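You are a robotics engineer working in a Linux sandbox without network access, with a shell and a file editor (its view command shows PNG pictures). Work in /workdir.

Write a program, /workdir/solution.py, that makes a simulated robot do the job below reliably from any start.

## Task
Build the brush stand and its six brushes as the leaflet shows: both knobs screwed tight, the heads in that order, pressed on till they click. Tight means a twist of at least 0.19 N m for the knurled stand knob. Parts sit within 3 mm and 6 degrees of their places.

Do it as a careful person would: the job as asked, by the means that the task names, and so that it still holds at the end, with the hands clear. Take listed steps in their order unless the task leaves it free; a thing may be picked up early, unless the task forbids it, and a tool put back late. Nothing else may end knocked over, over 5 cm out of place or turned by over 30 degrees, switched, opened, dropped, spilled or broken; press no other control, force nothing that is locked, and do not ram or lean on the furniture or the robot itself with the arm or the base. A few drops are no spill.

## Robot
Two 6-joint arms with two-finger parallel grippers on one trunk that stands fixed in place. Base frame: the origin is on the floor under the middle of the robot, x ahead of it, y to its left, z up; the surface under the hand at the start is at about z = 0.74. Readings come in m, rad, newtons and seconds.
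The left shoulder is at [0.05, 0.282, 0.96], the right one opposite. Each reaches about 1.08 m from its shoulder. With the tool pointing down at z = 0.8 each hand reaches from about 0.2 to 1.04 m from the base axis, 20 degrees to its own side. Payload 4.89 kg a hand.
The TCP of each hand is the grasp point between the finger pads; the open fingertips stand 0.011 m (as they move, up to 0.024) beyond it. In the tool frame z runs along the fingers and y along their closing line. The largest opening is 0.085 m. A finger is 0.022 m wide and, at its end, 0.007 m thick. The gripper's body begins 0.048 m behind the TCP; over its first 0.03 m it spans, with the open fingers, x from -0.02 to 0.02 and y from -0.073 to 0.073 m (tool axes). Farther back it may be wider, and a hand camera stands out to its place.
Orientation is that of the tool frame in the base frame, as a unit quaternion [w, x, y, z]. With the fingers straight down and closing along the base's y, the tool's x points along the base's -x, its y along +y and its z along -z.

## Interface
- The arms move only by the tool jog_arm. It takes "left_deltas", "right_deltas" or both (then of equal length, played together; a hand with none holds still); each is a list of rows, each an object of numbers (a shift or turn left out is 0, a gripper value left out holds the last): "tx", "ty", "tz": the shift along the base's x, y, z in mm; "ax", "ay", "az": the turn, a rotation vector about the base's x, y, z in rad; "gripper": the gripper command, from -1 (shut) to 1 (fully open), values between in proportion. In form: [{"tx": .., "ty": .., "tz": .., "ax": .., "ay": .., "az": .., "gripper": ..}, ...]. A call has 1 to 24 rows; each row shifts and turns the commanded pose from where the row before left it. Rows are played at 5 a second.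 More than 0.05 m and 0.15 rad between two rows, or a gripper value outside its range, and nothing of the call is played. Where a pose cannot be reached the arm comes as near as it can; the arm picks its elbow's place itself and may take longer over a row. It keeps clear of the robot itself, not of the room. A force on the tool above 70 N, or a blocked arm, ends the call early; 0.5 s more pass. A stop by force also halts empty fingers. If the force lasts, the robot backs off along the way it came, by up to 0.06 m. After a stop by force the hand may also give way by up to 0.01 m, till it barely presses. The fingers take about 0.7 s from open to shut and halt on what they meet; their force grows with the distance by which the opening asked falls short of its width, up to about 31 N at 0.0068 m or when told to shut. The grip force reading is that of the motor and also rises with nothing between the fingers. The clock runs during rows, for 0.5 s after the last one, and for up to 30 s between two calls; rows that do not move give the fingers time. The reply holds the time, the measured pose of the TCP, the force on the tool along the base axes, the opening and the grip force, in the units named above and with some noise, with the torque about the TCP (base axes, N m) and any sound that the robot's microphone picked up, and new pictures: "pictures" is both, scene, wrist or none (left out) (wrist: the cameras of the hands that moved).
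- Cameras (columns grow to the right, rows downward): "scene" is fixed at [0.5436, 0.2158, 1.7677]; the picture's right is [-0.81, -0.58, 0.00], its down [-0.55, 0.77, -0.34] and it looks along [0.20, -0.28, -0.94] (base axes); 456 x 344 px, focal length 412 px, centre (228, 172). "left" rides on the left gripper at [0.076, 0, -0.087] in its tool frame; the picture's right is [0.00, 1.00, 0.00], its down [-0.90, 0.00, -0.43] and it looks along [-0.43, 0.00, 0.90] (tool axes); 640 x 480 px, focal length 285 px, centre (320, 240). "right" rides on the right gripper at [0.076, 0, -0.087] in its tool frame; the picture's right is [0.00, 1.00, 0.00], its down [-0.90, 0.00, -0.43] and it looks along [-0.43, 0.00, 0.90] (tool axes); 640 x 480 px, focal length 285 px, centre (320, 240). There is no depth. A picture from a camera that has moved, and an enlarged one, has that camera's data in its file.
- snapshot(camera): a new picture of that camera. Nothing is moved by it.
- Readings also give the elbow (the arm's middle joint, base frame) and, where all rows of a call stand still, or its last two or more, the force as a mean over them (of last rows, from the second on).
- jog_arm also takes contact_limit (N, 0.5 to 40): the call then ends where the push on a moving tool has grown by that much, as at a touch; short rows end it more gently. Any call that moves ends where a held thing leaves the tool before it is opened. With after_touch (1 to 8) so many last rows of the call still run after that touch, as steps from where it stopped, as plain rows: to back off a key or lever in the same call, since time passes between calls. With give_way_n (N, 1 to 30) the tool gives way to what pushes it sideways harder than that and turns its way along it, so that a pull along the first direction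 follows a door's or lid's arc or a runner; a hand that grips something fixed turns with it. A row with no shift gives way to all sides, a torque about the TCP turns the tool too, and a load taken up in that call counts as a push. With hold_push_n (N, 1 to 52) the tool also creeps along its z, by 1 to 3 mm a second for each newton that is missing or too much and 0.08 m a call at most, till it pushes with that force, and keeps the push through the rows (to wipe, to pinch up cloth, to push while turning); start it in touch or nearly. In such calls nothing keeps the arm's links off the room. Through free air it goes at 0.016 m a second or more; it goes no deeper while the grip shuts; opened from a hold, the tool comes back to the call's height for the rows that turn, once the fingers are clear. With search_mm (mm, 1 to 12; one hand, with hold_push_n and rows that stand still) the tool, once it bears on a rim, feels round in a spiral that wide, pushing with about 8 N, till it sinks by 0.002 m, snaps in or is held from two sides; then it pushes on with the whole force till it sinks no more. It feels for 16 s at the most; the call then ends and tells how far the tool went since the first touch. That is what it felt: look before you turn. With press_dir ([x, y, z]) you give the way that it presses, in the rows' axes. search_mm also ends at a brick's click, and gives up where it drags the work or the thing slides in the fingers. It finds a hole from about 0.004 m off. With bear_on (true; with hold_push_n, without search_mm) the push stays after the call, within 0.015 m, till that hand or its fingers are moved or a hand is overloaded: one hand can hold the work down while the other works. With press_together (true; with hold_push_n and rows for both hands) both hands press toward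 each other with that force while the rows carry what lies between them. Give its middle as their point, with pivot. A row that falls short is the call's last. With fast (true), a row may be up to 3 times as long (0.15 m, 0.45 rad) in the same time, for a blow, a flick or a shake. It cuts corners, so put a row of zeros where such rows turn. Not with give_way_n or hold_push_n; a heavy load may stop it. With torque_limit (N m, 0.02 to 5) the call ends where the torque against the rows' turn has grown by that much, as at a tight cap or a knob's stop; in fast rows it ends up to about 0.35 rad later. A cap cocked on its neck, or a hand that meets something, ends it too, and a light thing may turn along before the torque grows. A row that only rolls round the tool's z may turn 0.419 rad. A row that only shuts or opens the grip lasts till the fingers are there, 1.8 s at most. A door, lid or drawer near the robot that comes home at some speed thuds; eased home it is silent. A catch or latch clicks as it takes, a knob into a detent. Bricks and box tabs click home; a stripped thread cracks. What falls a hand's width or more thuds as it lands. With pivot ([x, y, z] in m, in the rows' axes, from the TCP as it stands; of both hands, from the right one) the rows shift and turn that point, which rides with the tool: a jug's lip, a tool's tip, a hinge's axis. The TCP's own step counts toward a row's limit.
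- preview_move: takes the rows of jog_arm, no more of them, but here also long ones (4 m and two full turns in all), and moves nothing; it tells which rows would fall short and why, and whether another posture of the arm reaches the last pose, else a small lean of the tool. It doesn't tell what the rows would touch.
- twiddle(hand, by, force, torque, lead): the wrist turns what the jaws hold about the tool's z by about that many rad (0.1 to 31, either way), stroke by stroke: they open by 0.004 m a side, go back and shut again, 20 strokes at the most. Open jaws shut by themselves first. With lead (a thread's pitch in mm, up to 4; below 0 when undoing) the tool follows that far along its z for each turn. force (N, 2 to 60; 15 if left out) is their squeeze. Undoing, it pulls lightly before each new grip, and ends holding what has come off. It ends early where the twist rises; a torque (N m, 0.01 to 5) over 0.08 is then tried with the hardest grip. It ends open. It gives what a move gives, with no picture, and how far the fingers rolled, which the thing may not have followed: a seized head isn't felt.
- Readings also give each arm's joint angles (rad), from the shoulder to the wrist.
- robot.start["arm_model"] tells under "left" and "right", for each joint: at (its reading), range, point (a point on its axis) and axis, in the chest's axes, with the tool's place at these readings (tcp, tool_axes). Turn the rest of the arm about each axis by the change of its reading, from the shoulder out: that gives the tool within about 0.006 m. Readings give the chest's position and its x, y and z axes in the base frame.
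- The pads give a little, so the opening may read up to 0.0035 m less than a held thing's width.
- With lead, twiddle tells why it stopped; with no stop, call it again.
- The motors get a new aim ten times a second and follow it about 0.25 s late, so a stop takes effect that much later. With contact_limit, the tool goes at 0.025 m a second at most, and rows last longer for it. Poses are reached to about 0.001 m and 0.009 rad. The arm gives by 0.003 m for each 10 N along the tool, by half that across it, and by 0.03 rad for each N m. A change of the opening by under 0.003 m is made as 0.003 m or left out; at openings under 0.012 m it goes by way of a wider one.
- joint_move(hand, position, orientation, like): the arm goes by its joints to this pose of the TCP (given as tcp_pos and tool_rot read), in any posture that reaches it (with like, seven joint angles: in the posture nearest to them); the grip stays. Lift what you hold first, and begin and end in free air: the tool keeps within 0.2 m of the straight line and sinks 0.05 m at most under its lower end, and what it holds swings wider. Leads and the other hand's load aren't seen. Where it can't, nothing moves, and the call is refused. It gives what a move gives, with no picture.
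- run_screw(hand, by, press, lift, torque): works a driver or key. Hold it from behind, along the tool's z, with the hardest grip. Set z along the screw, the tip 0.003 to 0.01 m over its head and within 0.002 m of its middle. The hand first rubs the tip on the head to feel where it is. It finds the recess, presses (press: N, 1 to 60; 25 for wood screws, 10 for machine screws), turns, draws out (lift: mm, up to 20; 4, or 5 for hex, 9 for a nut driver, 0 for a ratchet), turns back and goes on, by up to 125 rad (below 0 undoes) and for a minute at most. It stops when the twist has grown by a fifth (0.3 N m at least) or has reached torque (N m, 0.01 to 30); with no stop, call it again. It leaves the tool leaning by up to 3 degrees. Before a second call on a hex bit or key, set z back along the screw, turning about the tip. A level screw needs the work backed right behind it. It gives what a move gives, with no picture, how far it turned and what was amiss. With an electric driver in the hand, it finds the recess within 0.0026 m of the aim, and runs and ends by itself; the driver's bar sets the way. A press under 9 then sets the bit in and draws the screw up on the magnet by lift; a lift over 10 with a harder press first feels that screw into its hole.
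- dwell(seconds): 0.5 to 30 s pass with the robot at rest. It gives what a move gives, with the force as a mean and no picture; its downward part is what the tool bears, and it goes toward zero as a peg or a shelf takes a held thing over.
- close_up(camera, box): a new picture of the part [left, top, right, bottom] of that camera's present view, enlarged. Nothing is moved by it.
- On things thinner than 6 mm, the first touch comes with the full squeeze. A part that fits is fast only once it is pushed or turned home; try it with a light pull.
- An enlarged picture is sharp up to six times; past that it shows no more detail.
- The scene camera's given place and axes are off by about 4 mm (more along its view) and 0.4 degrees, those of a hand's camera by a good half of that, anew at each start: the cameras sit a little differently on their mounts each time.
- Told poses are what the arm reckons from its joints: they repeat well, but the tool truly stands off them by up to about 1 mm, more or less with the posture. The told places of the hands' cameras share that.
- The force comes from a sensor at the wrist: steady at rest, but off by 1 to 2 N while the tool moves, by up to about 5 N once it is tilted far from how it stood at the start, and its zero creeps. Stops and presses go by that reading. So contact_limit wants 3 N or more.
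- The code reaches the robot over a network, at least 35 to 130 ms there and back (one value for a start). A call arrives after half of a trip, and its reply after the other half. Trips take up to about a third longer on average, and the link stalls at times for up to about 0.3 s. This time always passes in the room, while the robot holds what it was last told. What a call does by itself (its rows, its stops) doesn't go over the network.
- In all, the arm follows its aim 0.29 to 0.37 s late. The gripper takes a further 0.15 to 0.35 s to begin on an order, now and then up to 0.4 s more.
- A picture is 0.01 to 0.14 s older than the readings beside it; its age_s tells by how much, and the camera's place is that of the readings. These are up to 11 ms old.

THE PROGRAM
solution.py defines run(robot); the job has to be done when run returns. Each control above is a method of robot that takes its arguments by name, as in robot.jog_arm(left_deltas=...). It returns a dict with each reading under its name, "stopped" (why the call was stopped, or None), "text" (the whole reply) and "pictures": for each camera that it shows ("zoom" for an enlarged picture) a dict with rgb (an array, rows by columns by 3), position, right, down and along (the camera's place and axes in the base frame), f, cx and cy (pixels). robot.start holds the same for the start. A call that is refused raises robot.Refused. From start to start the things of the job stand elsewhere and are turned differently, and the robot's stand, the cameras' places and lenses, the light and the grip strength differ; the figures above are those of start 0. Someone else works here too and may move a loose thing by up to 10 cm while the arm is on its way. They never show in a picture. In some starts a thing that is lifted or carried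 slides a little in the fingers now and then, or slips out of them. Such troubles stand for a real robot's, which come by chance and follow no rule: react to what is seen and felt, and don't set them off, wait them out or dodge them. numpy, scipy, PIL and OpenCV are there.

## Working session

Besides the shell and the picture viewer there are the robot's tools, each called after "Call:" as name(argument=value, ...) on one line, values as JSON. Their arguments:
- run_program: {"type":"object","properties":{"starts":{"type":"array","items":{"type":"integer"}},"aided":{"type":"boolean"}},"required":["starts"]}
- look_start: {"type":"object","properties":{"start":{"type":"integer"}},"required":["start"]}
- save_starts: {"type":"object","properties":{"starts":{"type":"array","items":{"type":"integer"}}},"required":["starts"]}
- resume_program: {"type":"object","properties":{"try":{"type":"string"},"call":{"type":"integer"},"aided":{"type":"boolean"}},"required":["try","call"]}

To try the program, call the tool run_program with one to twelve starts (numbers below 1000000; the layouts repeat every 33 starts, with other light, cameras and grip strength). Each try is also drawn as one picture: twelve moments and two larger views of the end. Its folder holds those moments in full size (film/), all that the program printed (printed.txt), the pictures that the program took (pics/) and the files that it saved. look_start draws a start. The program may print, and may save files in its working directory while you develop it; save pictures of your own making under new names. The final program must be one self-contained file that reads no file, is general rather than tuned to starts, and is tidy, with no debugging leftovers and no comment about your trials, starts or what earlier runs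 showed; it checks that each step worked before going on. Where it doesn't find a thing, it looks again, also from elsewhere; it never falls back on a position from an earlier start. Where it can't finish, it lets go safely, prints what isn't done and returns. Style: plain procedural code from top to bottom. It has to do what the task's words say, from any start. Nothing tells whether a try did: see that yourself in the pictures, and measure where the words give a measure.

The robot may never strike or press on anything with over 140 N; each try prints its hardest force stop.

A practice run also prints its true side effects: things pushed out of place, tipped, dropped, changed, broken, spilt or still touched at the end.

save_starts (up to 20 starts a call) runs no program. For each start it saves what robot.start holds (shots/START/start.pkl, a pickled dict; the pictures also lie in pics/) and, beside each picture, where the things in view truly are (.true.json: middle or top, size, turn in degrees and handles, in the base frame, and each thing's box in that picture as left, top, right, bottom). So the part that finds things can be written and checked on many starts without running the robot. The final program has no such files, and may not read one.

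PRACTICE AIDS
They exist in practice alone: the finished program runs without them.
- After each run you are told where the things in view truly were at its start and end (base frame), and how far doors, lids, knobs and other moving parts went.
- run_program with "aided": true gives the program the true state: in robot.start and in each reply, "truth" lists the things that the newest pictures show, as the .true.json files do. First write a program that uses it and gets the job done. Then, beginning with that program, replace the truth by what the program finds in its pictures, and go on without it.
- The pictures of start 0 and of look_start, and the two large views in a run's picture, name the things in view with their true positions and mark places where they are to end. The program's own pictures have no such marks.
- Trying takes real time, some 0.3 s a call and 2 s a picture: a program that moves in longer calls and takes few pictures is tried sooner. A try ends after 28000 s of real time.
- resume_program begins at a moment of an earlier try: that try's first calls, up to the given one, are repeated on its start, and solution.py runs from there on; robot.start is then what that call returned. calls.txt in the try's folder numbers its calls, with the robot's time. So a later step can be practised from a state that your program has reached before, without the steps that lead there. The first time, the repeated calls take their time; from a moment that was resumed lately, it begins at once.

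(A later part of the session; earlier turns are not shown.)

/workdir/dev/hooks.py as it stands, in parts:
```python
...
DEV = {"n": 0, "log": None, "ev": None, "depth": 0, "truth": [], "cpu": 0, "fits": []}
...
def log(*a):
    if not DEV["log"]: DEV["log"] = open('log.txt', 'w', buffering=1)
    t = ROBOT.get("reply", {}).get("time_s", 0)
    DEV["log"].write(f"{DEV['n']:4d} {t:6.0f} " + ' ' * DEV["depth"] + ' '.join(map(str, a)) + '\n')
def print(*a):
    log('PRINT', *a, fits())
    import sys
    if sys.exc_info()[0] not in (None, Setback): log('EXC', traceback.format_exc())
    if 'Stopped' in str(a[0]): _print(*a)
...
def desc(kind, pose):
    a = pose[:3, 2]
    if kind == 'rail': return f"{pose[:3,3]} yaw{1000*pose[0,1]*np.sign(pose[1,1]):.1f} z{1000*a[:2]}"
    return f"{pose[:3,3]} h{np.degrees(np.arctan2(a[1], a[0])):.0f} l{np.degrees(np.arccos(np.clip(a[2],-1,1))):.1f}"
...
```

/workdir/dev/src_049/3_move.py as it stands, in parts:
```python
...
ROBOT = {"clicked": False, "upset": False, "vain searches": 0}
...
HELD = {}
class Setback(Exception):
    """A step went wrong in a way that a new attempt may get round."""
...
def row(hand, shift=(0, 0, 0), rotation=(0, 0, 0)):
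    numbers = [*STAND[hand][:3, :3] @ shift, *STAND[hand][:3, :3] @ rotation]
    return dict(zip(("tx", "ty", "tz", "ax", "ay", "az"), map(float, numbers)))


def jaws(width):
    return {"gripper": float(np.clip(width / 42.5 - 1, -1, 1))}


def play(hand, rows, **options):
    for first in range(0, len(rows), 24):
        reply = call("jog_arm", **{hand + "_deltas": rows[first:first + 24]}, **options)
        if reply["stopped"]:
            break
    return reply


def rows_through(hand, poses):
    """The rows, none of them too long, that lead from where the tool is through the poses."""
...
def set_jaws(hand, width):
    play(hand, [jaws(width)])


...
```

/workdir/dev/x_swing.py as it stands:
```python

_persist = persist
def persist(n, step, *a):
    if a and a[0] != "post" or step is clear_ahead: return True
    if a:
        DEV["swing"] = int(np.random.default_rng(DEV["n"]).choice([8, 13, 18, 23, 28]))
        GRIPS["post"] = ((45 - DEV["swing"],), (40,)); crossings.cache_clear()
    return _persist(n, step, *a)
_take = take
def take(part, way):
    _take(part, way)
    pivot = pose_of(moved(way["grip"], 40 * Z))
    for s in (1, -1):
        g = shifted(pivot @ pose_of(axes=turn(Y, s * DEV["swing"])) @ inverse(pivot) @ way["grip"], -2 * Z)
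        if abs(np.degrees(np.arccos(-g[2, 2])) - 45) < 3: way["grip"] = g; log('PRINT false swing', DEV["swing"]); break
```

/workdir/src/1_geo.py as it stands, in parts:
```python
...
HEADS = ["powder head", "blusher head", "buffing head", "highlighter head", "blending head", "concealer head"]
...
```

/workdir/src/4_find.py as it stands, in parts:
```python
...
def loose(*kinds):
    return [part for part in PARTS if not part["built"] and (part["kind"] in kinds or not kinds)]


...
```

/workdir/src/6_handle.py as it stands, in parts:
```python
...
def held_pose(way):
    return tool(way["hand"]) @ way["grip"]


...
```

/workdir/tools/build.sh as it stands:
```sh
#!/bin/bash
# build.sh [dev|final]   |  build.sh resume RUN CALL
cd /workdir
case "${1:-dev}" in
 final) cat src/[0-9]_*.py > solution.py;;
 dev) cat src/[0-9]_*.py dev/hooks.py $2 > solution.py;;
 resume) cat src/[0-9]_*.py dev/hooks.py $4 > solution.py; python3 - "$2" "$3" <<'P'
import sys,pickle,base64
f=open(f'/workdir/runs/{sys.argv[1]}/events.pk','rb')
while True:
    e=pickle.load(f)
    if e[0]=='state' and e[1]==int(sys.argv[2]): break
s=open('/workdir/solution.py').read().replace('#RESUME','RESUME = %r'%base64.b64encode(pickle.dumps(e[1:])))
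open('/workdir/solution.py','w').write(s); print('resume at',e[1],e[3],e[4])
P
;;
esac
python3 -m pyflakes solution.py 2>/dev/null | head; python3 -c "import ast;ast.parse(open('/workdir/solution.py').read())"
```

Call:
run_program(starts=[1049,1052,1050,1054])

```text
start 1049: the program ran to its end; ended at 213 s after 155 calls; force stops 0; side effects: none; picture: runs/052_start1049/film.png
truly, at the start (base frame, m): brush rail middle [0.921, 0.0, 0.772], turned -90.0 degrees; square stand post middle [0.886, -0.252, 0.794], turned -90.0 degrees; square stand post middle [0.886, -0.308, 0.794], turned -90.0 degrees; brush handle middle [0.766, 0.31, 0.81], turned -90.0 degrees; brush handle middle [0.766, 0.25, 0.81], turned -90.0 degrees; brush handle middle [0.826, 0.31, 0.81], turned -90.0 degrees; brush handle middle [0.826, 0.25, 0.81], turned -90.0 degrees; brush handle middle [0.886, 0.31, 0.81], turned -90.0 degrees; brush handle middle [0.886, 0.25, 0.81], turned -90.0 degrees; knurled stand knob middle [0.69, -0.27, 0.767], turned 119.0 degrees; knurled stand knob middle [0.936, -0.244, 0.767], turned 119.0 degrees; powder brush head middle [0.672, 0.282, 0.773], turned 114.0 degrees; blusher brush head middle [1.011, 0.391, 0.752], turned -154.0 degrees; buffing brush head middle [0.933, -0.359, 0.768], turned -35.0 degrees; highlighter brush head middle [0.822, -0.217, 0.769], turned -104.0 degrees; blending brush head middle [0.651, -0.021, 0.766], turned 48.0 degrees
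truly, at the end (base frame, m): brush rail middle [0.921, 0.0, 0.772], turned -90.0 degrees; square stand post middle [0.816, 0.155, 0.804], turned 180.0 degrees; square stand post middle [0.816, -0.155, 0.804], turned -90.0 degrees; brush handle middle [0.766, 0.31, 0.81], turned -90.0 degrees; brush handle middle [0.766, 0.25, 0.81], turned -90.0 degrees; brush handle middle [0.826, 0.31, 0.81], turned -90.0 degrees; brush handle middle [0.826, 0.25, 0.81], turned -90.0 degrees; brush handle middle [0.886, 0.31, 0.81], turned -90.0 degrees; brush handle middle [0.886, 0.25, 0.81], turned -90.0 degrees; knurled stand knob middle [0.69, -0.27, 0.767], turned 119.0 degrees; knurled stand knob middle [0.936, -0.244, 0.767], turned 119.0 degrees; powder brush head middle [0.672, 0.279, 0.772], turned 124.0 degrees; blusher brush head middle [1.011, 0.391, 0.752], turned -154.0 degrees; buffing brush head middle [0.933, -0.359, 0.768], turned -35.0 degrees; highlighter brush head middle [0.822, -0.217, 0.769], turned -104.0 degrees; blending brush head middle [0.651, -0.021, 0.766], turned 48.0 degrees

start 1052: the program ran to its end; ended at 210 s after 160 calls; force stops 0; side effects: none; picture: runs/052_start1052/film.png
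truly, at the start (base frame, m): brush rail middle [0.921, -0.1, 0.772], turned -90.0 degrees; square stand post middle [0.886, -0.352, 0.794], turned -90.0 degrees; square stand post middle [0.886, -0.408, 0.794], turned -90.0 degrees; brush handle middle [0.766, 0.21, 0.81], turned -90.0 degrees; brush handle middle [0.766, 0.15, 0.81], turned -90.0 degrees; brush handle middle [0.826, 0.21, 0.81], turned -90.0 degrees; brush handle middle [0.826, 0.15, 0.81], turned -90.0 degrees; brush handle middle [0.886, 0.21, 0.81], turned -90.0 degrees; brush handle middle [0.886, 0.15, 0.81], turned -90.0 degrees; knurled stand knob middle [0.631, -0.297, 0.767], turned -71.0 degrees; knurled stand knob middle [0.926, -0.489, 0.753], turned -2.0 degrees; powder brush head middle [0.638, 0.014, 0.773], turned 108.0 degrees; blusher brush head middle [0.64, -0.164, 0.77], turned -27.0 degrees; buffing brush head middle [0.798, -0.365, 0.769], turned -24.0 degrees; highlighter brush head middle [0.706, 0.037, 0.769], turned -64.0 degrees; blending brush head middle [0.651, -0.241, 0.766], turned 69.0 degrees
truly, at the end (base frame, m): brush rail middle [0.921, -0.1, 0.772], turned -90.0 degrees; square stand post middle [0.816, 0.055, 0.804], turned -90.0 degrees; square stand post middle [0.816, -0.255, 0.804], turned -90.0 degrees; brush handle middle [0.766, 0.21, 0.81], turned -90.0 degrees; brush handle middle [0.766, 0.15, 0.81], turned -90.0 degrees; brush handle middle [0.826, 0.21, 0.81], turned -90.0 degrees; brush handle middle [0.826, 0.15, 0.81], turned -90.0 degrees; brush handle middle [0.886, 0.21, 0.81], turned -90.0 degrees; brush handle middle [0.886, 0.15, 0.81], turned -90.0 degrees; knurled stand knob middle [0.631, -0.297, 0.767], turned -71.0 degrees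; knurled stand knob middle [0.926, -0.489, 0.753], turned -2.0 degrees; powder brush head middle [0.634, 0.014, 0.772], turned 143.0 degrees; blusher brush head middle [0.64, -0.164, 0.77], turned -27.0 degrees; buffing brush head middle [0.798, -0.365, 0.769], turned -24.0 degrees; highlighter brush head middle [0.706, 0.037, 0.769], turned -64.0 degrees; blending brush head middle [0.651, -0.241, 0.766], turned 69.0 degrees

start 1050: the program ran to its end; ended at 214 s after 157 calls; force stops 0; side effects: none; picture: runs/052_start1050/film.png
truly, at the start (base frame, m): brush rail middle [0.921, 0.1, 0.772], turned -90.0 degrees; square stand post middle [0.886, -0.152, 0.794], turned -90.0 degrees; square stand post middle [0.886, -0.208, 0.794], turned -90.0 degrees; brush handle middle [0.766, 0.41, 0.81], turned -90.0 degrees; brush handle middle [0.766, 0.35, 0.81], turned -90.0 degrees; brush handle middle [0.826, 0.41, 0.81], turned -90.0 degrees; brush handle middle [0.826, 0.35, 0.81], turned -90.0 degrees; brush handle middle [0.886, 0.41, 0.81], turned -90.0 degrees; brush handle middle [0.886, 0.35, 0.81], turned -90.0 degrees; knurled stand knob middle [0.714, 0.153, 0.767], turned -81.0 degrees; knurled stand knob middle [0.678, -0.057, 0.767], turned -10.0 degrees; powder brush head middle [0.755, -0.14, 0.772], turned -1.0 degrees; blusher brush head middle [0.764, 0.454, 0.77], turned 153.0 degrees; buffing brush head middle [0.594, -0.057, 0.76], turned 158.0 degrees; highlighter brush head middle [0.643, 0.04, 0.769], turned 92.0 degrees; blending brush head middle [0.913, -0.241, 0.766], turned 82.0 degrees
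truly, at the end (base frame, m): brush rail middle [0.921, 0.1, 0.772], turned -90.0 degrees; square stand post middle [0.816, 0.255, 0.804], turned -90.0 degrees; square stand post middle [0.816, -0.055, 0.804], turned -90.0 degrees; brush handle middle [0.766, 0.41, 0.81], turned -90.0 degrees; brush handle middle [0.766, 0.35, 0.81], turned -90.0 degrees; brush handle middle [0.826, 0.41, 0.81], turned -90.0 degrees; brush handle middle [0.826, 0.35, 0.81], turned -90.0 degrees; brush handle middle [0.886, 0.41, 0.81], turned -90.0 degrees; brush handle middle [0.886, 0.35, 0.81], turned -90.0 degrees; knurled stand knob middle [0.714, 0.153, 0.767], turned -81.0 degrees; knurled stand knob middle [0.678, -0.057, 0.767], turned -10.0 degrees; powder brush head middle [0.755, -0.14, 0.772], turned -1.0 degrees; blusher brush head middle [0.764, 0.454, 0.77], turned 153.0 degrees; buffing brush head middle [0.594, -0.057, 0.76], turned 158.0 degrees; highlighter brush head middle [0.643, 0.04, 0.769], turned 92.0 degrees; blending brush head middle [0.913, -0.241, 0.766], turned 82.0 degrees

start 1054: the program ran to its end; ended at 233 s after 168 calls; force stops 0; side effects: none; picture: runs/052_start1054/film.png
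truly, at the start (base frame, m): brush rail middle [0.921, 0.0, 0.772], turned -90.0 degrees; square stand post middle [0.886, -0.252, 0.794], turned -90.0 degrees; square stand post middle [0.886, -0.308, 0.794], turned -90.0 degrees; brush handle middle [0.766, 0.31, 0.81], turned -90.0 degrees; brush handle middle [0.766, 0.25, 0.81], turned -90.0 degrees; brush handle middle [0.826, 0.31, 0.81], turned -90.0 degrees; brush handle middle [0.826, 0.25, 0.81], turned -90.0 degrees; brush handle middle [0.886, 0.31, 0.81], turned -90.0 degrees; brush handle middle [0.886, 0.25, 0.81], turned -90.0 degrees; knurled stand knob middle [0.928, -0.245, 0.767], turned -168.0 degrees; knurled stand knob middle [0.601, -0.213, 0.749], turned -172.0 degrees; powder brush head middle [0.72, -0.264, 0.773], turned -8.0 degrees; blusher brush head middle [0.639, -0.077, 0.77], turned -51.0 degrees; buffing brush head middle [0.844, -0.23, 0.769], turned -110.0 degrees; highlighter brush head middle [0.932, 0.207, 0.769], turned 23.0 degrees; blending brush head middle [0.668, 0.176, 0.766], turned -49.0 degrees
truly, at the end (base frame, m): brush rail middle [0.921, 0.0, 0.772], turned -90.0 degrees; square stand post middle [0.816, 0.155, 0.804], turned -91.0 degrees; square stand post middle [0.816, -0.155, 0.804], turned -90.0 degrees; brush handle middle [0.766, 0.31, 0.81], turned -90.0 degrees; brush handle middle [0.766, 0.25, 0.81], turned -90.0 degrees; brush handle middle [0.826, 0.31, 0.81], turned -90.0 degrees; brush handle middle [0.826, 0.25, 0.81], turned -90.0 degrees; brush handle middle [0.886, 0.31, 0.81], turned -90.0 degrees; brush handle middle [0.886, 0.25, 0.81], turned -90.0 degrees; knurled stand knob middle [0.928, -0.245, 0.767], turned -167.0 degrees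; knurled stand knob middle [0.601, -0.213, 0.749], turned -172.0 degrees; powder brush head middle [0.718, -0.263, 0.772], turned 2.0 degrees; blusher brush head middle [0.639, -0.077, 0.77], turned -51.0 degrees; buffing brush head middle [0.844, -0.23, 0.769], turned -110.0 degrees; highlighter brush head middle [0.932, 0.207, 0.769], turned 23.0 degrees; blending brush head middle [0.668, 0.176, 0.766], turned -49.0 degrees
```

```bash
cd /workdir; grep -h "side post\|press ->\|PRINT" runs/052_*/log.txt | cut -c1-130
```

```text
 105    124  PRINT false swing 28
 111    140  side post ['0.21', '0.71', '0.71'] [19.2  0.   2.9] swing-26.2
 117    150  press -> [  0.4 155.5  -9.5] h-118 l0.2 F[-1.9 -1.7 11.3] open16.0 
 135    177  PRINT false swing 28
 141    189  side post ['0.00', '0.61', '0.61'] [21.  -0.1  5.5] swing-28.8
 147    199  press -> [   1.  -154.7   -8.5] h-129 l0.3 F[-1.9 -0.8 10.2] open16.0 
 109    127  PRINT false swing 8
 115    141  side post ['0.90', '0.91', '0.90'] [ 7.8 -0.  -0.5] swing-7.9
 119    148  press -> [  0.6 155.5  -9.5] h-143 l0.5 F[-2.  -0.5  9.8] open15.9 
 138    179  PRINT false swing 13
 144    190  side post ['0.47', '0.95', '0.94'] [10.9  0.  -0.5] swing-13.4
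 148    198  press -> [   0.1 -155.   -10.4] h-135 l0.3 F[-3.1 -2.1  9.9] open15.9 
 112    124  PRINT false swing 13
 118    138  side post ['0.38', '0.90', '0.89'] [10.5 -0.   0.9] swing-13.0
 124    147  press -> [  0.5 155.5  -8.5] h153 l0.1 F[-2.5 -1.2 10. ] open15.9 
 142    174  PRINT false swing 18
 148    187  side post ['0.38', '0.83', '0.83'] [14.1  0.   1.5] swing-17.6
 152    195  press -> [   0.6 -154.6   -8.8] h91 l0.3 F[-2.2 -0.7  9.5] open15.9 
 112    132  PRINT false swing 13
 118    147  side post ['0.44', '0.73', '0.97'] [10.5 -0.   0.3] swing-13.0
 122    153  press -> [ -0.2 155.   -5.9] h-11 l0.2 F[0.6 1.  1. ] open15.9 
 128    164  side post ['0.98', '0.98', '0.97'] [ 0.5 -0.  -0.4] swing-0.1
 132    172  press -> [  0.7 154.9 -10. ] h-63 l0.0 F[-0.3 -0.5  9.2] open15.9 
 150    199  PRINT false swing 18
 156    212  side post ['0.44', '0.88', '0.88'] [13.8  0.1  0.2] swing-18.0
 160    218  press -> [   0.  -155.1  -10. ] h153 l0.1 F[-0.2  0.9  5.1] open15.9 
```

```bash
cd /workdir; awk '$1>=660 && $1<=735' runs/050_start1054/log.txt | cut -c1-150; awk '$1>=625 && $1<=660' runs/050_start1050/log.txt | cut -c1-150 | head -12; grep -h "sit well" runs/04[2-7]*/log.txt | cut -c12-80 | sort | uniq -c
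```

```text
 660   1486  grip  0.25[-0.2 -0.1  0.2]0.0 
 663   1495  grip  0.36[0.  0.1 0.2]0.0 
 667   1503  side highlighter head ['0.77', '0.77'] [-1.  -0.   0.5] swing0.8
 671   1510  press -> [ -0.1 -22.2  95.2] h170 l1.0 F[-2.6  2.8 10.7] open15.9 
 673   1511  grip  0.25[ 0.  -0.1  0. ]0.0 
 673   1511 PRINT Setback: the highlighter head does not seem to sit well in the fingers 
 673   1511 recover 
 679   1528  set_down -> highlighter head [132.2 176.1 -10.8] h116 l85.1 for [131.2 177.  -12.1] h116 l85.0 
 679   1528 fit highlighter head y-22 ======
 683   1536  inspect -> left highlighter head True 0.64 [128.9 174.1 -12.1] h122 l85.6 
 683   1536  plan_fitting -> ['left'] left cost0.7 tcp[-20.1   0.   10.9] tilt66 held15.8 w30 
 687   1545   inspect -> left handle True 0.90 [ -0.4 -21.7 -10.7] h14 l0.3 
 687   1545  sighted -> [  0.2 -21.6  85. ] h0 l0.0 
 692   1557  grasp -> 0.74[ 0.1  0.1 -0. ]0.2 open15.9 tool[124.5 181.3   8.5] z[ 18.3 -28.  -94.2] y[-84.3 -53.8  -0.4] 
 694   1558  grip  0.12[-0.3 -0.2 -0.5]0.0 
 694   1558 PRINT Setback: the highlighter head does not seem to sit well in the fingers 
 694   1558 recover 
 699   1575  set_down -> highlighter head [-174.7  199.9  -11.9] h45 l85.2 for [-174.9  199.4  -11.3] h45 l85.0 
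 699   1575 fit highlighter head y-22 ======
 703   1582  inspect -> left highlighter head True 0.83 [-175.8  199.8  -11.8] h45 l85.7 
 703   1582  plan_fitting -> ['left'] left cost0.3 tcp[-19.1   0.   10.5] tilt66 held15.8 w25 
 707   1589   inspect -> left handle True 0.91 [ -0.2 -21.8 -10.7] h10 l0.4 
 707   1589  sighted -> [  0.6 -21.6  85. ] h0 l0.0 
 712   1599  grasp -> 0.71[-0.2  0.1 -0. ]0.4 open15.9 tool[-169.   206.2    8.5] z[-24.1 -23.7 -94.1] y[-70.8  70.6   0.4] 
 714   1600  grip  0.51[-0.1  0.1  0.8]0.0 
 717   1608  grip  0.41[ 0.  -0.3  1.6]0.0 
 721   1616  side highlighter head ['0.77', '0.77'] [-0.2  0.   0.7] swing0.5
 725   1623  press -> [  0.9 -22.   88.4] h163 l0.8 F[-2.   2.7 10.1] open15.9 
 727   1625    HEARD heard: snap
 727   1625   bear_down -> 97.8:12 94.4:10 
 727   1625  click_on -> True [  0.4 -22.6  84.8] h163 l0.8 open15.9 
 627   1327   inspect -> left handle True 0.92 [  0.  -22.2 -10.8] h50 l0.1 
 627   1327  sighted -> [  0.2 -22.1  85. ] h0 l0.0 
 632   1338  grasp -> 0.85[0. 0. 0.]0.1 open15.9 tool[-149.6  -53.4    8.2] z[ 30.3  10.4 -94.7] y[ 31.9 -94.8  -0.2] 
 634   1340  grip  0.38[ 0.1 -0.2  2.9]0.0 
 637   1349  grip  0.08[ 0.  -0.2  1.8]0.0 
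 637   1349 PRINT Setback: the highlighter head does not seem to sit well in the fingers 
 637   1349 recover 
 644   1365  set_down -> highlighter head [-165.4  -67.9  -12.1] h90 l84.9 for [-165.   -68.9  -11.3] h90 l85.0 
 644   1365 fit highlighter head y-22 ======
 650   1379  inspect -> right highlighter head True 0.79 [-162.8  -67.2  -12. ] h88 l84.3 
 650   1379  plan_fitting -> ['right'] right cost0.5 tcp[-19.1  -0.   10.5] tilt66 held15.8 w30 
 654   1386   inspect -> right handle True 0.93 [ -0.6 -22.1 -10.2] h60 l0.2 
      1  PRINT Setback: the blusher head does not seem to sit well in the fin
      3  PRINT Setback: the highlighter head does not seem to sit well in the
      2  PRINT Setback: the knob does not seem to sit well in the fingers 
      5  PRINT Setback: the rail does not seem to sit well in the fingers 
```

```bash
cd /workdir; cat > /tmp/dr.py <<'E'
import re,glob
for f in sorted(glob.glob('runs/03[4-9]_*/log.txt')+glob.glob('runs/04[02457]_*/log.txt')+glob.glob('runs/050*/log.txt')):
    L=open(f).read().split('\n'); kind=None; g=None
    for i,l in enumerate(L):
        if '======' in l: kind=l.split('fit ')[1].split(' y')[0]
        if ' grasp ->' in l: g=int(l.split()[1])
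        if 'PRINT' in l and ('does not hold' in l or 'left the' in l or 'slip' in l or 'was stopped' in l):
            nxt=[x for x in L[i+1:i+14] if 'search ->' in x or 'inspect' in x and 'True' in x]
            print(f.split('/')[1],kind,'dt',int(l.split()[1])-(g or 0),l[18:].strip()[15:60],'|',(nxt[0][12:].strip()[:75] if nxt else ''),'| END' if 'Stopped' not in ''.join(L[-4:]) else '| FAIL')
E
python3 /tmp/dr.py | cut -c1-200
```

```text
034_start35 highlighter head dt 63 ft hand does not hold the highlighter head 0. | inspect -> left highlighter head True 0.65 [-75.8  -4.7 -12.2] h68 l84.5 | END
034_start37 buffing head dt 7 ght hand does not hold the buffing head | inspect -> right buffing head True 0.78 [-163.5   39.9    6.4] h96 l104.7 | FAIL
034_start41 rail dt 1 ght hand did not get where it was sent (stopp | search -> ['[106.6   1.6 -15.3] yaw33.7 z[54.4 20.1]'] cpu7.8 | END
034_start41 buffing head dt 1 ght hand did not get where it was sent (stopp | search -> ['[-162.4 -175.8  -12.9] h-33 l82.7'] | END
034_start46 knob dt 4 ght hand did not get where it was sent (stopp | search -> ['[ -25.8 -308.3  -19.9] h-23 l0.5'] | FAIL
034_start46 powder head dt 5 ght hand did not get where it was sent (stopp | search -> ['[-186.7  101.6  -13.7] h-73 l79.2'] | FAIL
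034_start46 powder head dt 6 ft hand did not get where it was sent (stoppe | search -> ['[-95.3 201.4 -13.7] h-177 l79.2'] | FAIL
034_start53 post dt 1 ght hand did not get where it was sent (stopp | inspect -> right post True 0.82 [  43.1 -235.     2.7] h-23 l90.6 | FAIL
034_start59 knob dt 4 ft hand did not get where it was sent (stoppe | search -> ['[-90.3 -38.5 -19.9] h-63 l1.3'] cpu7.7 | END
034_start59 concealer head dt 1 ght hand did not get where it was sent (stopp | search -> ['[ -91.5 -199.2  -11.3] h-125 l88.7'] | END
040_start36 handle dt 1 ft hand was stopped: stopped in row 3 (left h | search -> ['[ 70. 250. -20.] h0 l0.0', '[ 70. 310. -20.] h0 l0.0', '[  8.1  | END
040_start36 concealer head dt 7 ght hand was stopped: stopped in row 23 (righ | search -> ['[-149.4   95.9  -12. ] h-55 l86.4'] cpu3.8 | END
040_start41 knob dt 46 ft hand does not hold the knob 0.92[-0.1 -0.1 | search -> ['[-134.1  -70.3  -19.9] h-4 l0.9'] | END
040_start41 knob dt 3 ft hand was stopped: stopped in row 6 (left h | search -> ['[-66.5  50.2 -19.9] h-127 l0.7'] | END
040_start46 handle dt 1 ft hand was stopped: stopped in row 3 (left h | search -> ['[ 73.9 310.  -20. ] h-58 l2.8', '[240.5 -97.7 -30. ] h84 l91.1' | FAIL
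040_start46 buffing head dt 4 ght hand was stopped: stopped in row 4 (right |  | FAIL
040_start59 blusher head dt 1 ft hand was stopped: stopped in row 3 (left h | search -> ['[100.8 422.4 -31.1] h-56 l81.5'] cpu8.1 | END
040_start59 blusher head dt 3 ft hand was stopped: stopped in row 5 (left h | search -> ['[231.  411.  -31.1] h-180 l81.6'] cpu10.9 | END
042_start341 handle dt 1 ft hand was stopped: stopped in row 3 (left h | search -> ['[ 70. 250. -20.] h0 l0.0', '[ 70. 310. -20.] h0 l0.0', '[  9.8  | END
042_start342 knob dt 3 ght hand was stopped: stopped in row 6 (right | search -> ['[  -0.4 -205.3  -20. ] h0 l0.0', '[ -34.  -211.8  -19.9] h-62 l | END
042_start342 concealer head dt 5 ft hand was stopped: stopped in row 14 (left  | search -> ['[-142.3   29.5  -11.8] h-26 l86.8'] cpu6.3 | END
042_start348 knob dt 44 ght hand does not hold the knob 0.98[-1.  -0. | search -> ['[-154.9 -302.   -19.8] h-112 l1.0', '[-124.5  -62.8  -19.9] h8  | END
042_start348 blusher head dt 7 ft hand was stopped: stopped in row 22 (left  | search -> ['[-171.5    5.3  -13. ] h84 l82.2'] cpu8.6 | END
042_start352 buffing head dt 1 ght hand was stopped: stopped in row 3 (right | search -> ['[-167.7 -142.7   30.1] h169 l178.4'] cpu3.9 | END
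042_start355 knob dt 1 ft hand was stopped: stopped in row 3 (left h | inspect -> right knob True 0.92 [-99.8 -34.6  -7. ] h24 l90.8 | END
042_start357 knob dt 2 ght hand was stopped: stopped in row 3 (right | inspect -> right knob True 1.00 [-138.2 -144.7  -20. ] h0 l0.0 | FAIL
042_start357 handle dt 4 ft hand was stopped: stopped in row 9 (left h | search -> ['[ 70. 310. -20.] h0 l0.0', '[-47.7 204.   -8. ] h7 l93.9'] | FAIL
044_start357 concealer head dt 6 ght hand was stopped: stopped in row 20 (righ | search -> ['[-65.4  60.3 -11.8] h-90 l86.9'] cpu4.5 | END
044_start402 blending head dt 35 ght hand does not hold the blending head 0.95 | search -> ['[-115.   -15.9  -11.6] h-44 l88.3'] cpu6.6 | FAIL
044_start402 blending head dt 1 ght hand was stopped: stopped in row 3 (right | inspect -> right blending head True 0.96 [-103.4  -28.3  -12. ] h-44 l90.3 | FAIL
044_start402 concealer head dt 5 ght hand was stopped: stopped in row 12 (righ | search -> ['[-45.  -27.4 -11.8] h-104 l86.7'] cpu4.7 | FAIL
045_start662 highlighter head dt 4 ft hand was stopped: stopped in row 9 (left h | search -> ['[-110.2  -12.9  -12.8] h45 l83.1'] | END
045_start665 knob dt 56 ght hand does not hold the knob 0.93[-0.9  0. | search -> ['[ -54.8 -326.9  -19.9] h-112 l0.2', '[ 178.2 -295.3  -37.8] h24 | END
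045_start668 concealer head dt 4 ft hand was stopped: stopped in row 6 (left h | search -> ['[-120.6  218.1  -10.7] h-140 l91.0'] cpu10.9 | END
045_start679 concealer head dt 1 ft hand was stopped: stopped in row 3 (left h | inspect -> left concealer head True 0.94 [-182.2  209.1  -10.8] h2 l95.4 | END
047_start1003 None dt 172 ght hand does not hold the concealer head 0.9 | inspect -> right concealer head True 0.90 [  72.4 -108.6  -11.3] h-98 l93.4 | END
047_start1007 highlighter head dt 8 ft hand was stopped: stopped in row 7 (left h | inspect -> left highlighter head True 0.70 [-142.8  241.8  -12.1] h59 l84.3 | END
047_start996 blending head dt 3 ght hand was stopped: stopped in row 6 (right | inspect -> right blending head True 0.99 [-105.4  -33.6  -12.1] h42 l88.4 | END
```

```bash
cd /workdir; cat > dev/x_drop2.py <<'E'

import sys, zlib
_follow2 = follow
def follow(h, poses, *a):
    f = sys._getframe(1); names = []
    while f and len(names) < 6: names.append(f.f_code.co_name); f = f.f_back
    if h in HELD and HELD[h]["part"]["kind"] in ("post", "rail", "handle"):
        rng = DEV.setdefault("rng", np.random.default_rng(zlib.crc32(np.asarray(ROBOT["controls"].start["pictures"].get("scene", {"rgb": np.zeros(3)})["rgb"]).tobytes())))
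        way = HELD[h]; kind = way["part"]["kind"]
        if "fate" not in way:
            first = DEV["step"] not in DEV.setdefault("tried", set()); DEV["tried"].add(DEV["step"])
            way["fate"] = rng.choice(["lift", "carry", "none"], p=[0.3, 0.3, 0.4]) if first else "none"
        if way["fate"] == "lift" and names[0] == "take" or way["fate"] == "carry" and names[0] == "travel":
            rows = rows_through(h, poses) + [row(h)] * 2
            k = int(rng.integers(0, 2)) if way["fate"] == "lift" else int(rng.integers(0, min(9, len(rows) - 2)))
            way["fate"] = "none"; rows[k] |= jaws(way["held"] + 7)
            play(h, rows[:k + 2]); log('PRINT forced drop', kind, names[0], k, held_pose(way)[:3, 3].round())
            set_jaws(h, 0)
            raise Setback("dropped")
    return _follow2(h, poses, *a)
_persist = persist
def persist(n, step, *a):
    if a and a[0] in HEADS + ["knob"]: return True
    if a: DEV["step"] = (a[0], a[1][1, 3])
    r = _persist(min(n, 9), step, *a)
    if not r and a: log('PRINT GAVE UP', a[0], [desc(p['kind'], p['pose']) for p in loose(a[0])])
    return r
E
tools/build.sh dev dev/x_drop2.py
```

```text
(no output)
```

Call:
run_program(starts=[1056,1057,1058,1059,1060,1061,1062,1063])

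```text
start 1056: the program ran to its end; ended at 1360 s after 1416 calls; force stops 0; side effects: none; picture: runs/053_start1056/film.png
truly, at the start (base frame, m): brush rail middle [0.921, 0.0, 0.772], turned -90.0 degrees; square stand post middle [0.886, -0.252, 0.794], turned -90.0 degrees; square stand post middle [0.886, -0.308, 0.794], turned -90.0 degrees; brush handle middle [0.766, 0.31, 0.81], turned -90.0 degrees; brush handle middle [0.766, 0.25, 0.81], turned -90.0 degrees; brush handle middle [0.826, 0.31, 0.81], turned -90.0 degrees; brush handle middle [0.826, 0.25, 0.81], turned -90.0 degrees; brush handle middle [0.886, 0.31, 0.81], turned -90.0 degrees; brush handle middle [0.886, 0.25, 0.81], turned -90.0 degrees; knurled stand knob middle [0.749, -0.308, 0.767], turned 102.0 degrees; knurled stand knob middle [0.97, -0.335, 0.749], turned 121.0 degrees; powder brush head middle [0.713, 0.287, 0.773], turned -80.0 degrees; blusher brush head middle [0.734, 0.145, 0.77], turned 151.0 degrees; buffing brush head middle [0.642, -0.073, 0.77], turned 103.0 degrees; highlighter brush head middle [0.635, 0.06, 0.769], turned 14.0 degrees; blending brush head middle [0.639, -0.184, 0.766], turned 72.0 degrees
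truly, at the end (base frame, m): brush rail middle [0.816, 0.0, 0.827], turned -90.0 degrees; square stand post middle [0.816, -0.155, 0.804], turned -90.0 degrees; square stand post middle [0.816, 0.155, 0.804], turned -90.0 degrees; brush handle middle [0.816, -0.066, 0.82], turned -112.0 degrees; brush handle middle [0.816, -0.11, 0.82], turned -100.0 degrees; brush handle middle [0.816, -0.022, 0.82], turned -88.0 degrees; brush handle middle [0.81, 0.104, 0.838], turned -18.0 degrees; brush handle middle [0.816, 0.066, 0.82], turned -95.0 degrees; brush handle middle [0.816, 0.022, 0.82], turned -84.0 degrees; knurled stand knob middle [0.749, -0.308, 0.767], turned 102.0 degrees; knurled stand knob middle [0.97, -0.335, 0.749], turned 121.0 degrees; powder brush head middle [0.709, 0.286, 0.772], turned -135.0 degrees; blusher brush head middle [0.736, 0.149, 0.77], turned 88.0 degrees; buffing brush head middle [0.646, -0.072, 0.769], turned 40.0 degrees; highlighter brush head middle [0.636, 0.057, 0.769], turned -57.0 degrees; blending brush head middle [0.639, -0.182, 0.766], turned 74.0 degrees
Stopped. Not done: handle, powder head, blusher head, buffing head, highlighter head, blending head, concealer head

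start 1057: the program ran to its end; ended at 808 s after 622 calls; force stops 0; side effects: none; picture: runs/053_start1057/film.png
truly, at the start (base frame, m): brush rail middle [0.921, 0.05, 0.772], turned -90.0 degrees; square stand post middle [0.886, -0.202, 0.794], turned -90.0 degrees; square stand post middle [0.886, -0.258, 0.794], turned -90.0 degrees; brush handle middle [0.766, 0.36, 0.81], turned -90.0 degrees; brush handle middle [0.766, 0.3, 0.81], turned -90.0 degrees; brush handle middle [0.826, 0.36, 0.81], turned -90.0 degrees; brush handle middle [0.826, 0.3, 0.81], turned -90.0 degrees; brush handle middle [0.886, 0.36, 0.81], turned -90.0 degrees; brush handle middle [0.886, 0.3, 0.81], turned -90.0 degrees; knurled stand knob middle [0.825, -0.293, 0.767], turned 134.0 degrees; knurled stand knob middle [0.605, -0.129, 0.753], turned -88.0 degrees; powder brush head middle [0.602, -0.016, 0.766], turned 153.0 degrees; blusher brush head middle [0.833, 0.437, 0.752], turned 109.0 degrees; buffing brush head middle [0.64, -0.196, 0.769], turned 64.0 degrees; highlighter brush head middle [0.688, 0.359, 0.769], turned 165.0 degrees; blending brush head middle [0.728, -0.264, 0.766], turned 37.0 degrees
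truly, at the end (base frame, m): brush rail middle [0.816, 0.05, 0.827], turned -90.0 degrees; square stand post middle [0.816, 0.205, 0.804], turned -90.0 degrees; square stand post middle [0.816, -0.105, 0.804], turned -91.0 degrees; brush handle middle [0.816, -0.016, 0.82], turned -95.0 degrees; brush handle middle [0.816, -0.06, 0.82], turned -105.0 degrees; brush handle middle [0.826, 0.36, 0.81], turned -90.0 degrees; brush handle middle [0.825, 0.292, 0.84], turned -87.0 degrees; brush handle middle [0.886, 0.36, 0.81], turned -90.0 degrees; brush handle middle [0.886, 0.3, 0.81], turned -90.0 degrees; knurled stand knob middle [0.825, -0.293, 0.767], turned 134.0 degrees; knurled stand knob middle [0.605, -0.129, 0.753], turned -88.0 degrees; powder brush head middle [0.651, 0.051, 0.772], turned -144.0 degrees; blusher brush head middle [0.833, 0.437, 0.752], turned 109.0 degrees; buffing brush head middle [0.64, -0.196, 0.769], turned 64.0 degrees; highlighter brush head middle [0.688, 0.359, 0.769], turned 165.0 degrees; blending brush head middle [0.728, -0.264, 0.766], turned 37.0 degrees
Stopped. Not done: handle, handle, handle, handle, powder head, blusher head, buffing head, highlighter head, blending head, concealer head

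start 1058: the program ran to its end; ended at 934 s after 613 calls; force stops 0; side effects: none; picture: runs/053_start1058/film.png
truly, at the start (base frame, m): brush rail middle [0.921, 0.1, 0.772], turned -90.0 degrees; square stand post middle [0.886, -0.152, 0.794], turned -90.0 degrees; square stand post middle [0.886, -0.208, 0.794], turned -90.0 degrees; brush handle middle [0.766, 0.41, 0.81], turned -90.0 degrees; brush handle middle [0.766, 0.35, 0.81], turned -90.0 degrees; brush handle middle [0.826, 0.41, 0.81], turned -90.0 degrees; brush handle middle [0.826, 0.35, 0.81], turned -90.0 degrees; brush handle middle [0.886, 0.41, 0.81], turned -90.0 degrees; brush handle middle [0.886, 0.35, 0.81], turned -90.0 degrees; knurled stand knob middle [0.764, -0.166, 0.767], turned -46.0 degrees; knurled stand knob middle [0.738, 0.057, 0.767], turned 150.0 degrees; powder brush head middle [0.688, -0.227, 0.773], turned -99.0 degrees; blusher brush head middle [0.983, 0.442, 0.752], turned -1.0 degrees; buffing brush head middle [0.788, -0.314, 0.752], turned 146.0 degrees; highlighter brush head middle [0.752, 0.124, 0.769], turned -35.0 degrees; blending brush head middle [0.689, -0.112, 0.766], turned 35.0 degrees
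truly, at the end (base frame, m): brush rail middle [0.816, 0.1, 0.827], turned -90.0 degrees; square stand post middle [0.816, 0.255, 0.804], turned -90.0 degrees; square stand post middle [0.816, -0.055, 0.804], turned -90.0 degrees; brush handle middle [0.816, 0.034, 0.82], turned -135.0 degrees; brush handle middle [0.816, -0.01, 0.82], turned -138.0 degrees; brush handle middle [0.816, 0.122, 0.82], turned -92.0 degrees; brush handle middle [0.816, 0.078, 0.82], turned -90.0 degrees; brush handle middle [0.816, 0.21, 0.82], turned -86.0 degrees; brush handle middle [0.816, 0.166, 0.82], turned -88.0 degrees; knurled stand knob middle [0.764, -0.166, 0.767], turned -46.0 degrees; knurled stand knob middle [0.738, 0.057, 0.767], turned 150.0 degrees; powder brush head middle [0.687, -0.223, 0.772], turned -112.0 degrees; blusher brush head middle [0.983, 0.442, 0.752], turned -1.0 degrees; buffing brush head middle [0.788, -0.314, 0.752], turned 146.0 degrees; highlighter brush head middle [0.752, 0.124, 0.769], turned -35.0 degrees; blending brush head middle [0.689, -0.112, 0.766], turned 35.0 degrees

start 1059: the program ran to its end; ended at 685 s after 379 calls; force stops 0; side effects: none; picture: runs/053_start1059/film.png
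truly, at the start (base frame, m): brush rail middle [0.921, 0.0, 0.772], turned -90.0 degrees; square stand post middle [0.886, -0.252, 0.794], turned -90.0 degrees; square stand post middle [0.886, -0.308, 0.794], turned -90.0 degrees; brush handle middle [0.766, 0.31, 0.81], turned -90.0 degrees; brush handle middle [0.766, 0.25, 0.81], turned -90.0 degrees; brush handle middle [0.826, 0.31, 0.81], turned -90.0 degrees; brush handle middle [0.826, 0.25, 0.81], turned -90.0 degrees; brush handle middle [0.886, 0.31, 0.81], turned -90.0 degrees; brush handle middle [0.886, 0.25, 0.81], turned -90.0 degrees; knurled stand knob middle [0.706, -0.327, 0.767], turned -176.0 degrees; knurled stand knob middle [0.868, -0.205, 0.767], turned 21.0 degrees; powder brush head middle [0.692, -0.002, 0.772], turned -109.0 degrees; blusher brush head middle [0.726, 0.189, 0.77], turned 155.0 degrees; buffing brush head middle [0.775, -0.223, 0.769], turned -25.0 degrees; highlighter brush head middle [0.663, 0.283, 0.769], turned -9.0 degrees; blending brush head middle [0.93, -0.342, 0.766], turned -30.0 degrees
truly, at the end (base frame, m): brush rail middle [0.816, 0.0, 0.827], turned -90.0 degrees; square stand post middle [0.816, 0.155, 0.804], turned -90.0 degrees; square stand post middle [0.816, -0.155, 0.804], turned -90.0 degrees; brush handle middle [0.816, -0.066, 0.82], turned -119.0 degrees; brush handle middle [0.816, -0.11, 0.82], turned -95.0 degrees; brush handle middle [0.826, 0.31, 0.81], turned -90.0 degrees; brush handle middle [0.791, 0.207, 0.765], turned -60.0 degrees; brush handle middle [0.886, 0.31, 0.81], turned -90.0 degrees; brush handle middle [0.886, 0.25, 0.81], turned -90.0 degrees; knurled stand knob middle [0.706, -0.327, 0.767], turned -176.0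 degrees; knurled stand knob middle [0.868, -0.205, 0.767], turned 21.0 degrees; powder brush head middle [0.692, -0.002, 0.772], turned -109.0 degrees; blusher brush head middle [0.726, 0.189, 0.77], turned 155.0 degrees; buffing brush head middle [0.775, -0.223, 0.769], turned -25.0 degrees; highlighter brush head middle [0.663, 0.283, 0.769], turned -9.0 degrees; blending brush head middle [0.93, -0.342, 0.766], turned -30.0 degrees
Stopped. Not done: handle, handle, handle, handle, powder head, blusher head, buffing head, highlighter head, blending head, concealer head

start 1060: the program ran to its end; ended at 908 s after 592 calls; force stops 0; side effects: none; picture: runs/053_start1060/film.png
truly, at the start (base frame, m): brush rail middle [0.921, -0.05, 0.772], turned -90.0 degrees; square stand post middle [0.886, -0.302, 0.794], turned -90.0 degrees; square stand post middle [0.886, -0.358, 0.794], turned -90.0 degrees; brush handle middle [0.766, 0.26, 0.81], turned -90.0 degrees; brush handle middle [0.766, 0.2, 0.81], turned -90.0 degrees; brush handle middle [0.826, 0.26, 0.81], turned -90.0 degrees; brush handle middle [0.826, 0.2, 0.81], turned -90.0 degrees; brush handle middle [0.886, 0.26, 0.81], turned -90.0 degrees; brush handle middle [0.886, 0.2, 0.81], turned -90.0 degrees; knurled stand knob middle [0.743, -0.199, 0.767], turned 119.0 degrees; knurled stand knob middle [0.825, -0.383, 0.767], turned 45.0 degrees; powder brush head middle [0.667, -0.306, 0.773], turned 128.0 degrees; blusher brush head middle [0.599, -0.078, 0.763], turned -155.0 degrees; buffing brush head middle [0.857, -0.486, 0.751], turned -158.0 degrees; highlighter brush head middle [0.632, 0.157, 0.769], turned 172.0 degrees; blending brush head middle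 [0.767, -0.385, 0.766], turned -177.0 degrees
truly, at the end (base frame, m): brush rail middle [0.816, -0.05, 0.827], turned -90.0 degrees; square stand post middle [0.816, 0.105, 0.804], turned -90.0 degrees; square stand post middle [0.816, -0.205, 0.804], turned -90.0 degrees; brush handle middle [0.816, -0.116, 0.82], turned -110.0 degrees; brush handle middle [0.816, -0.16, 0.82], turned -103.0 degrees; brush handle middle [0.816, -0.028, 0.82], turned -94.0 degrees; brush handle middle [0.816, -0.072, 0.82], turned -79.0 degrees; brush handle middle [0.816, 0.06, 0.821], turned -88.0 degrees; brush handle middle [0.816, 0.016, 0.82], turned -102.0 degrees; knurled stand knob middle [0.743, -0.199, 0.767], turned 120.0 degrees; knurled stand knob middle [0.825, -0.383, 0.767], turned 45.0 degrees; powder brush head middle [0.664, -0.308, 0.772], turned 168.0 degrees; blusher brush head middle [0.651, -0.136, 0.77], turned 154.0 degrees; buffing brush head middle [0.857, -0.486, 0.751], turned -158.0 degrees; highlighter brush head middle [0.632, 0.157, 0.769], turned 172.0 degrees; blending brush head middle [0.767, -0.385, 0.766], turned -177.0 degrees

start 1061: the program ran to its end; ended at 806 s after 999 calls; force stops 0; side effects: none; picture: runs/053_start1061/film.png
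truly, at the start (base frame, m): brush rail middle [0.921, 0.1, 0.772], turned -90.0 degrees; square stand post middle [0.886, -0.152, 0.794], turned -90.0 degrees; square stand post middle [0.886, -0.208, 0.794], turned -90.0 degrees; brush handle middle [0.766, 0.41, 0.81], turned -90.0 degrees; brush handle middle [0.766, 0.35, 0.81], turned -90.0 degrees; brush handle middle [0.826, 0.41, 0.81], turned -90.0 degrees; brush handle middle [0.826, 0.35, 0.81], turned -90.0 degrees; brush handle middle [0.886, 0.41, 0.81], turned -90.0 degrees; brush handle middle [0.886, 0.35, 0.81], turned -90.0 degrees; knurled stand knob middle [0.699, -0.251, 0.767], turned 142.0 degrees; knurled stand knob middle [0.994, -0.195, 0.749], turned -121.0 degrees; powder brush head middle [0.594, 0.161, 0.76], turned 149.0 degrees; blusher brush head middle [0.706, 0.135, 0.77], turned -176.0 degrees; buffing brush head middle [0.699, 0.086, 0.769], turned 60.0 degrees; highlighter brush head middle [0.644, -0.161, 0.769], turned 163.0 degrees; blending brush head middle [0.732, -0.069, 0.766], turned -14.0 degrees
truly, at the end (base frame, m): brush rail middle [0.816, 0.1, 0.827], turned -90.0 degrees; square stand post middle [0.816, -0.055, 0.804], turned 0.0 degrees; brush handle middle [0.766, 0.41, 0.81], turned -90.0 degrees; brush handle middle [0.766, 0.35, 0.81], turned -90.0 degrees; brush handle middle [0.826, 0.41, 0.81], turned -90.0 degrees; brush handle middle [0.826, 0.35, 0.81], turned -90.0 degrees; brush handle middle [0.886, 0.41, 0.81], turned -90.0 degrees; brush handle middle [0.886, 0.35, 0.81], turned -90.0 degrees; knurled stand knob middle [0.699, -0.251, 0.767], turned 142.0 degrees; knurled stand knob middle [0.994, -0.195, 0.749], turned -121.0 degrees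; powder brush head middle [0.594, 0.161, 0.76], turned 149.0 degrees; blusher brush head middle [0.706, 0.135, 0.77], turned -176.0 degrees; buffing brush head middle [0.699, 0.086, 0.769], turned 60.0 degrees; highlighter brush head middle [0.644, -0.161, 0.769], turned 163.0 degrees; blending brush head middle [0.732, -0.069, 0.766], turned -14.0 degrees; concealer brush head middle [0.632, 0.299, 0.765], turned 5.0 degrees
Stopped. Not done: rail, knob, knob, handle, handle, handle, handle, handle, handle, powder head, blusher head, buffing head, highlighter head, blending head, concealer head

start 1062: the program ran to its end; ended at 1124 s after 798 calls; force stops 0; side effects: none; picture: runs/053_start1062/film.png
truly, at the start (base frame, m): brush rail middle [0.921, -0.1, 0.772], turned -90.0 degrees; square stand post middle [0.886, -0.352, 0.794], turned -90.0 degrees; square stand post middle [0.886, -0.408, 0.794], turned -90.0 degrees; brush handle middle [0.766, 0.21, 0.81], turned -90.0 degrees; brush handle middle [0.766, 0.15, 0.81], turned -90.0 degrees; brush handle middle [0.826, 0.21, 0.81], turned -90.0 degrees; brush handle middle [0.826, 0.15, 0.81], turned -90.0 degrees; brush handle middle [0.886, 0.21, 0.81], turned -90.0 degrees; brush handle middle [0.886, 0.15, 0.81], turned -90.0 degrees; knurled stand knob middle [0.643, -0.195, 0.767], turned 103.0 degrees; knurled stand knob middle [0.737, -0.26, 0.767], turned 62.0 degrees; powder brush head middle [0.719, 0.071, 0.772], turned 89.0 degrees; blusher brush head middle [0.707, 0.196, 0.77], turned 11.0 degrees; buffing brush head middle [0.602, -0.125, 0.761], turned 144.0 degrees; highlighter brush head middle [0.65, 0.069, 0.769], turned -108.0 degrees; blending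 brush head middle [0.749, -0.114, 0.766], turned -35.0 degrees
truly, at the end (base frame, m): brush rail middle [0.816, -0.1, 0.827], turned -90.0 degrees; square stand post middle [0.816, -0.255, 0.804], turned -90.0 degrees; square stand post middle [0.816, 0.055, 0.804], turned -90.0 degrees; brush handle middle [0.816, -0.166, 0.82], turned -94.0 degrees; brush handle middle [0.816, -0.21, 0.82], turned -90.0 degrees; brush handle middle [0.816, -0.078, 0.82], turned 49.0 degrees; brush handle middle [0.816, -0.122, 0.82], turned -80.0 degrees; brush handle middle [0.816, 0.01, 0.82], turned -29.0 degrees; brush handle middle [0.816, -0.034, 0.82], turned -26.0 degrees; knurled stand knob middle [0.643, -0.195, 0.767], turned 103.0 degrees; knurled stand knob middle [0.737, -0.26, 0.767], turned 62.0 degrees; powder brush head middle [0.719, 0.071, 0.772], turned 89.0 degrees; blusher brush head middle [0.664, 0.152, 0.77], turned -163.0 degrees; buffing brush head middle [0.602, -0.126, 0.761], turned 149.0 degrees; highlighter brush head middle [0.65, 0.069, 0.769], turned -108.0 degrees; blending brush head middle [0.749, -0.114, 0.766], turned -35.0 degrees

start 1063: the program ran to its end; ended at 866 s after 554 calls; force stops 0; side effects: none; picture: runs/053_start1063/film.png
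truly, at the start (base frame, m): brush rail middle [0.921, 0.05, 0.772], turned -90.0 degrees; square stand post middle [0.886, -0.202, 0.794], turned -90.0 degrees; square stand post middle [0.886, -0.258, 0.794], turned -90.0 degrees; brush handle middle [0.766, 0.36, 0.81], turned -90.0 degrees; brush handle middle [0.766, 0.3, 0.81], turned -90.0 degrees; brush handle middle [0.826, 0.36, 0.81], turned -90.0 degrees; brush handle middle [0.826, 0.3, 0.81], turned -90.0 degrees; brush handle middle [0.886, 0.36, 0.81], turned -90.0 degrees; brush handle middle [0.886, 0.3, 0.81], turned -90.0 degrees; knurled stand knob middle [0.964, -0.332, 0.753], turned -142.0 degrees; knurled stand knob middle [0.663, -0.24, 0.767], turned 75.0 degrees; powder brush head middle [0.643, 0.154, 0.772], turned -160.0 degrees; blusher brush head middle [0.745, 0.045, 0.77], turned -66.0 degrees; buffing brush head middle [0.848, -0.212, 0.77], turned 60.0 degrees; highlighter brush head middle [0.671, 0.344, 0.769], turned 25.0 degrees; blending brush head middle [0.676, 0.069, 0.766], turned 17.0 degrees
truly, at the end (base frame, m): brush rail middle [0.816, 0.05, 0.827], turned -90.0 degrees; square stand post middle [0.816, 0.205, 0.804], turned -90.0 degrees; square stand post middle [0.816, -0.105, 0.804], turned 180.0 degrees; brush handle middle [0.816, -0.016, 0.82], turned -119.0 degrees; brush handle middle [0.816, -0.06, 0.82], turned -116.0 degrees; brush handle middle [0.816, 0.072, 0.82], turned -93.0 degrees; brush handle middle [0.816, 0.028, 0.82], turned -90.0 degrees; brush handle middle [0.816, 0.16, 0.82], turned -99.0 degrees; brush handle middle [0.816, 0.116, 0.821], turned -89.0 degrees; knurled stand knob middle [0.964, -0.332, 0.753], turned -142.0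 degrees; knurled stand knob middle [0.663, -0.24, 0.767], turned 74.0 degrees; powder brush head middle [0.644, 0.15, 0.772], turned -111.0 degrees; blusher brush head middle [0.749, 0.046, 0.77], turned -3.0 degrees; buffing brush head middle [0.85, -0.213, 0.769], turned 0.0 degrees; highlighter brush head middle [0.67, 0.347, 0.769], turned 96.0 degrees; blending brush head middle [0.678, 0.07, 0.766], turned 19.0 degrees
```

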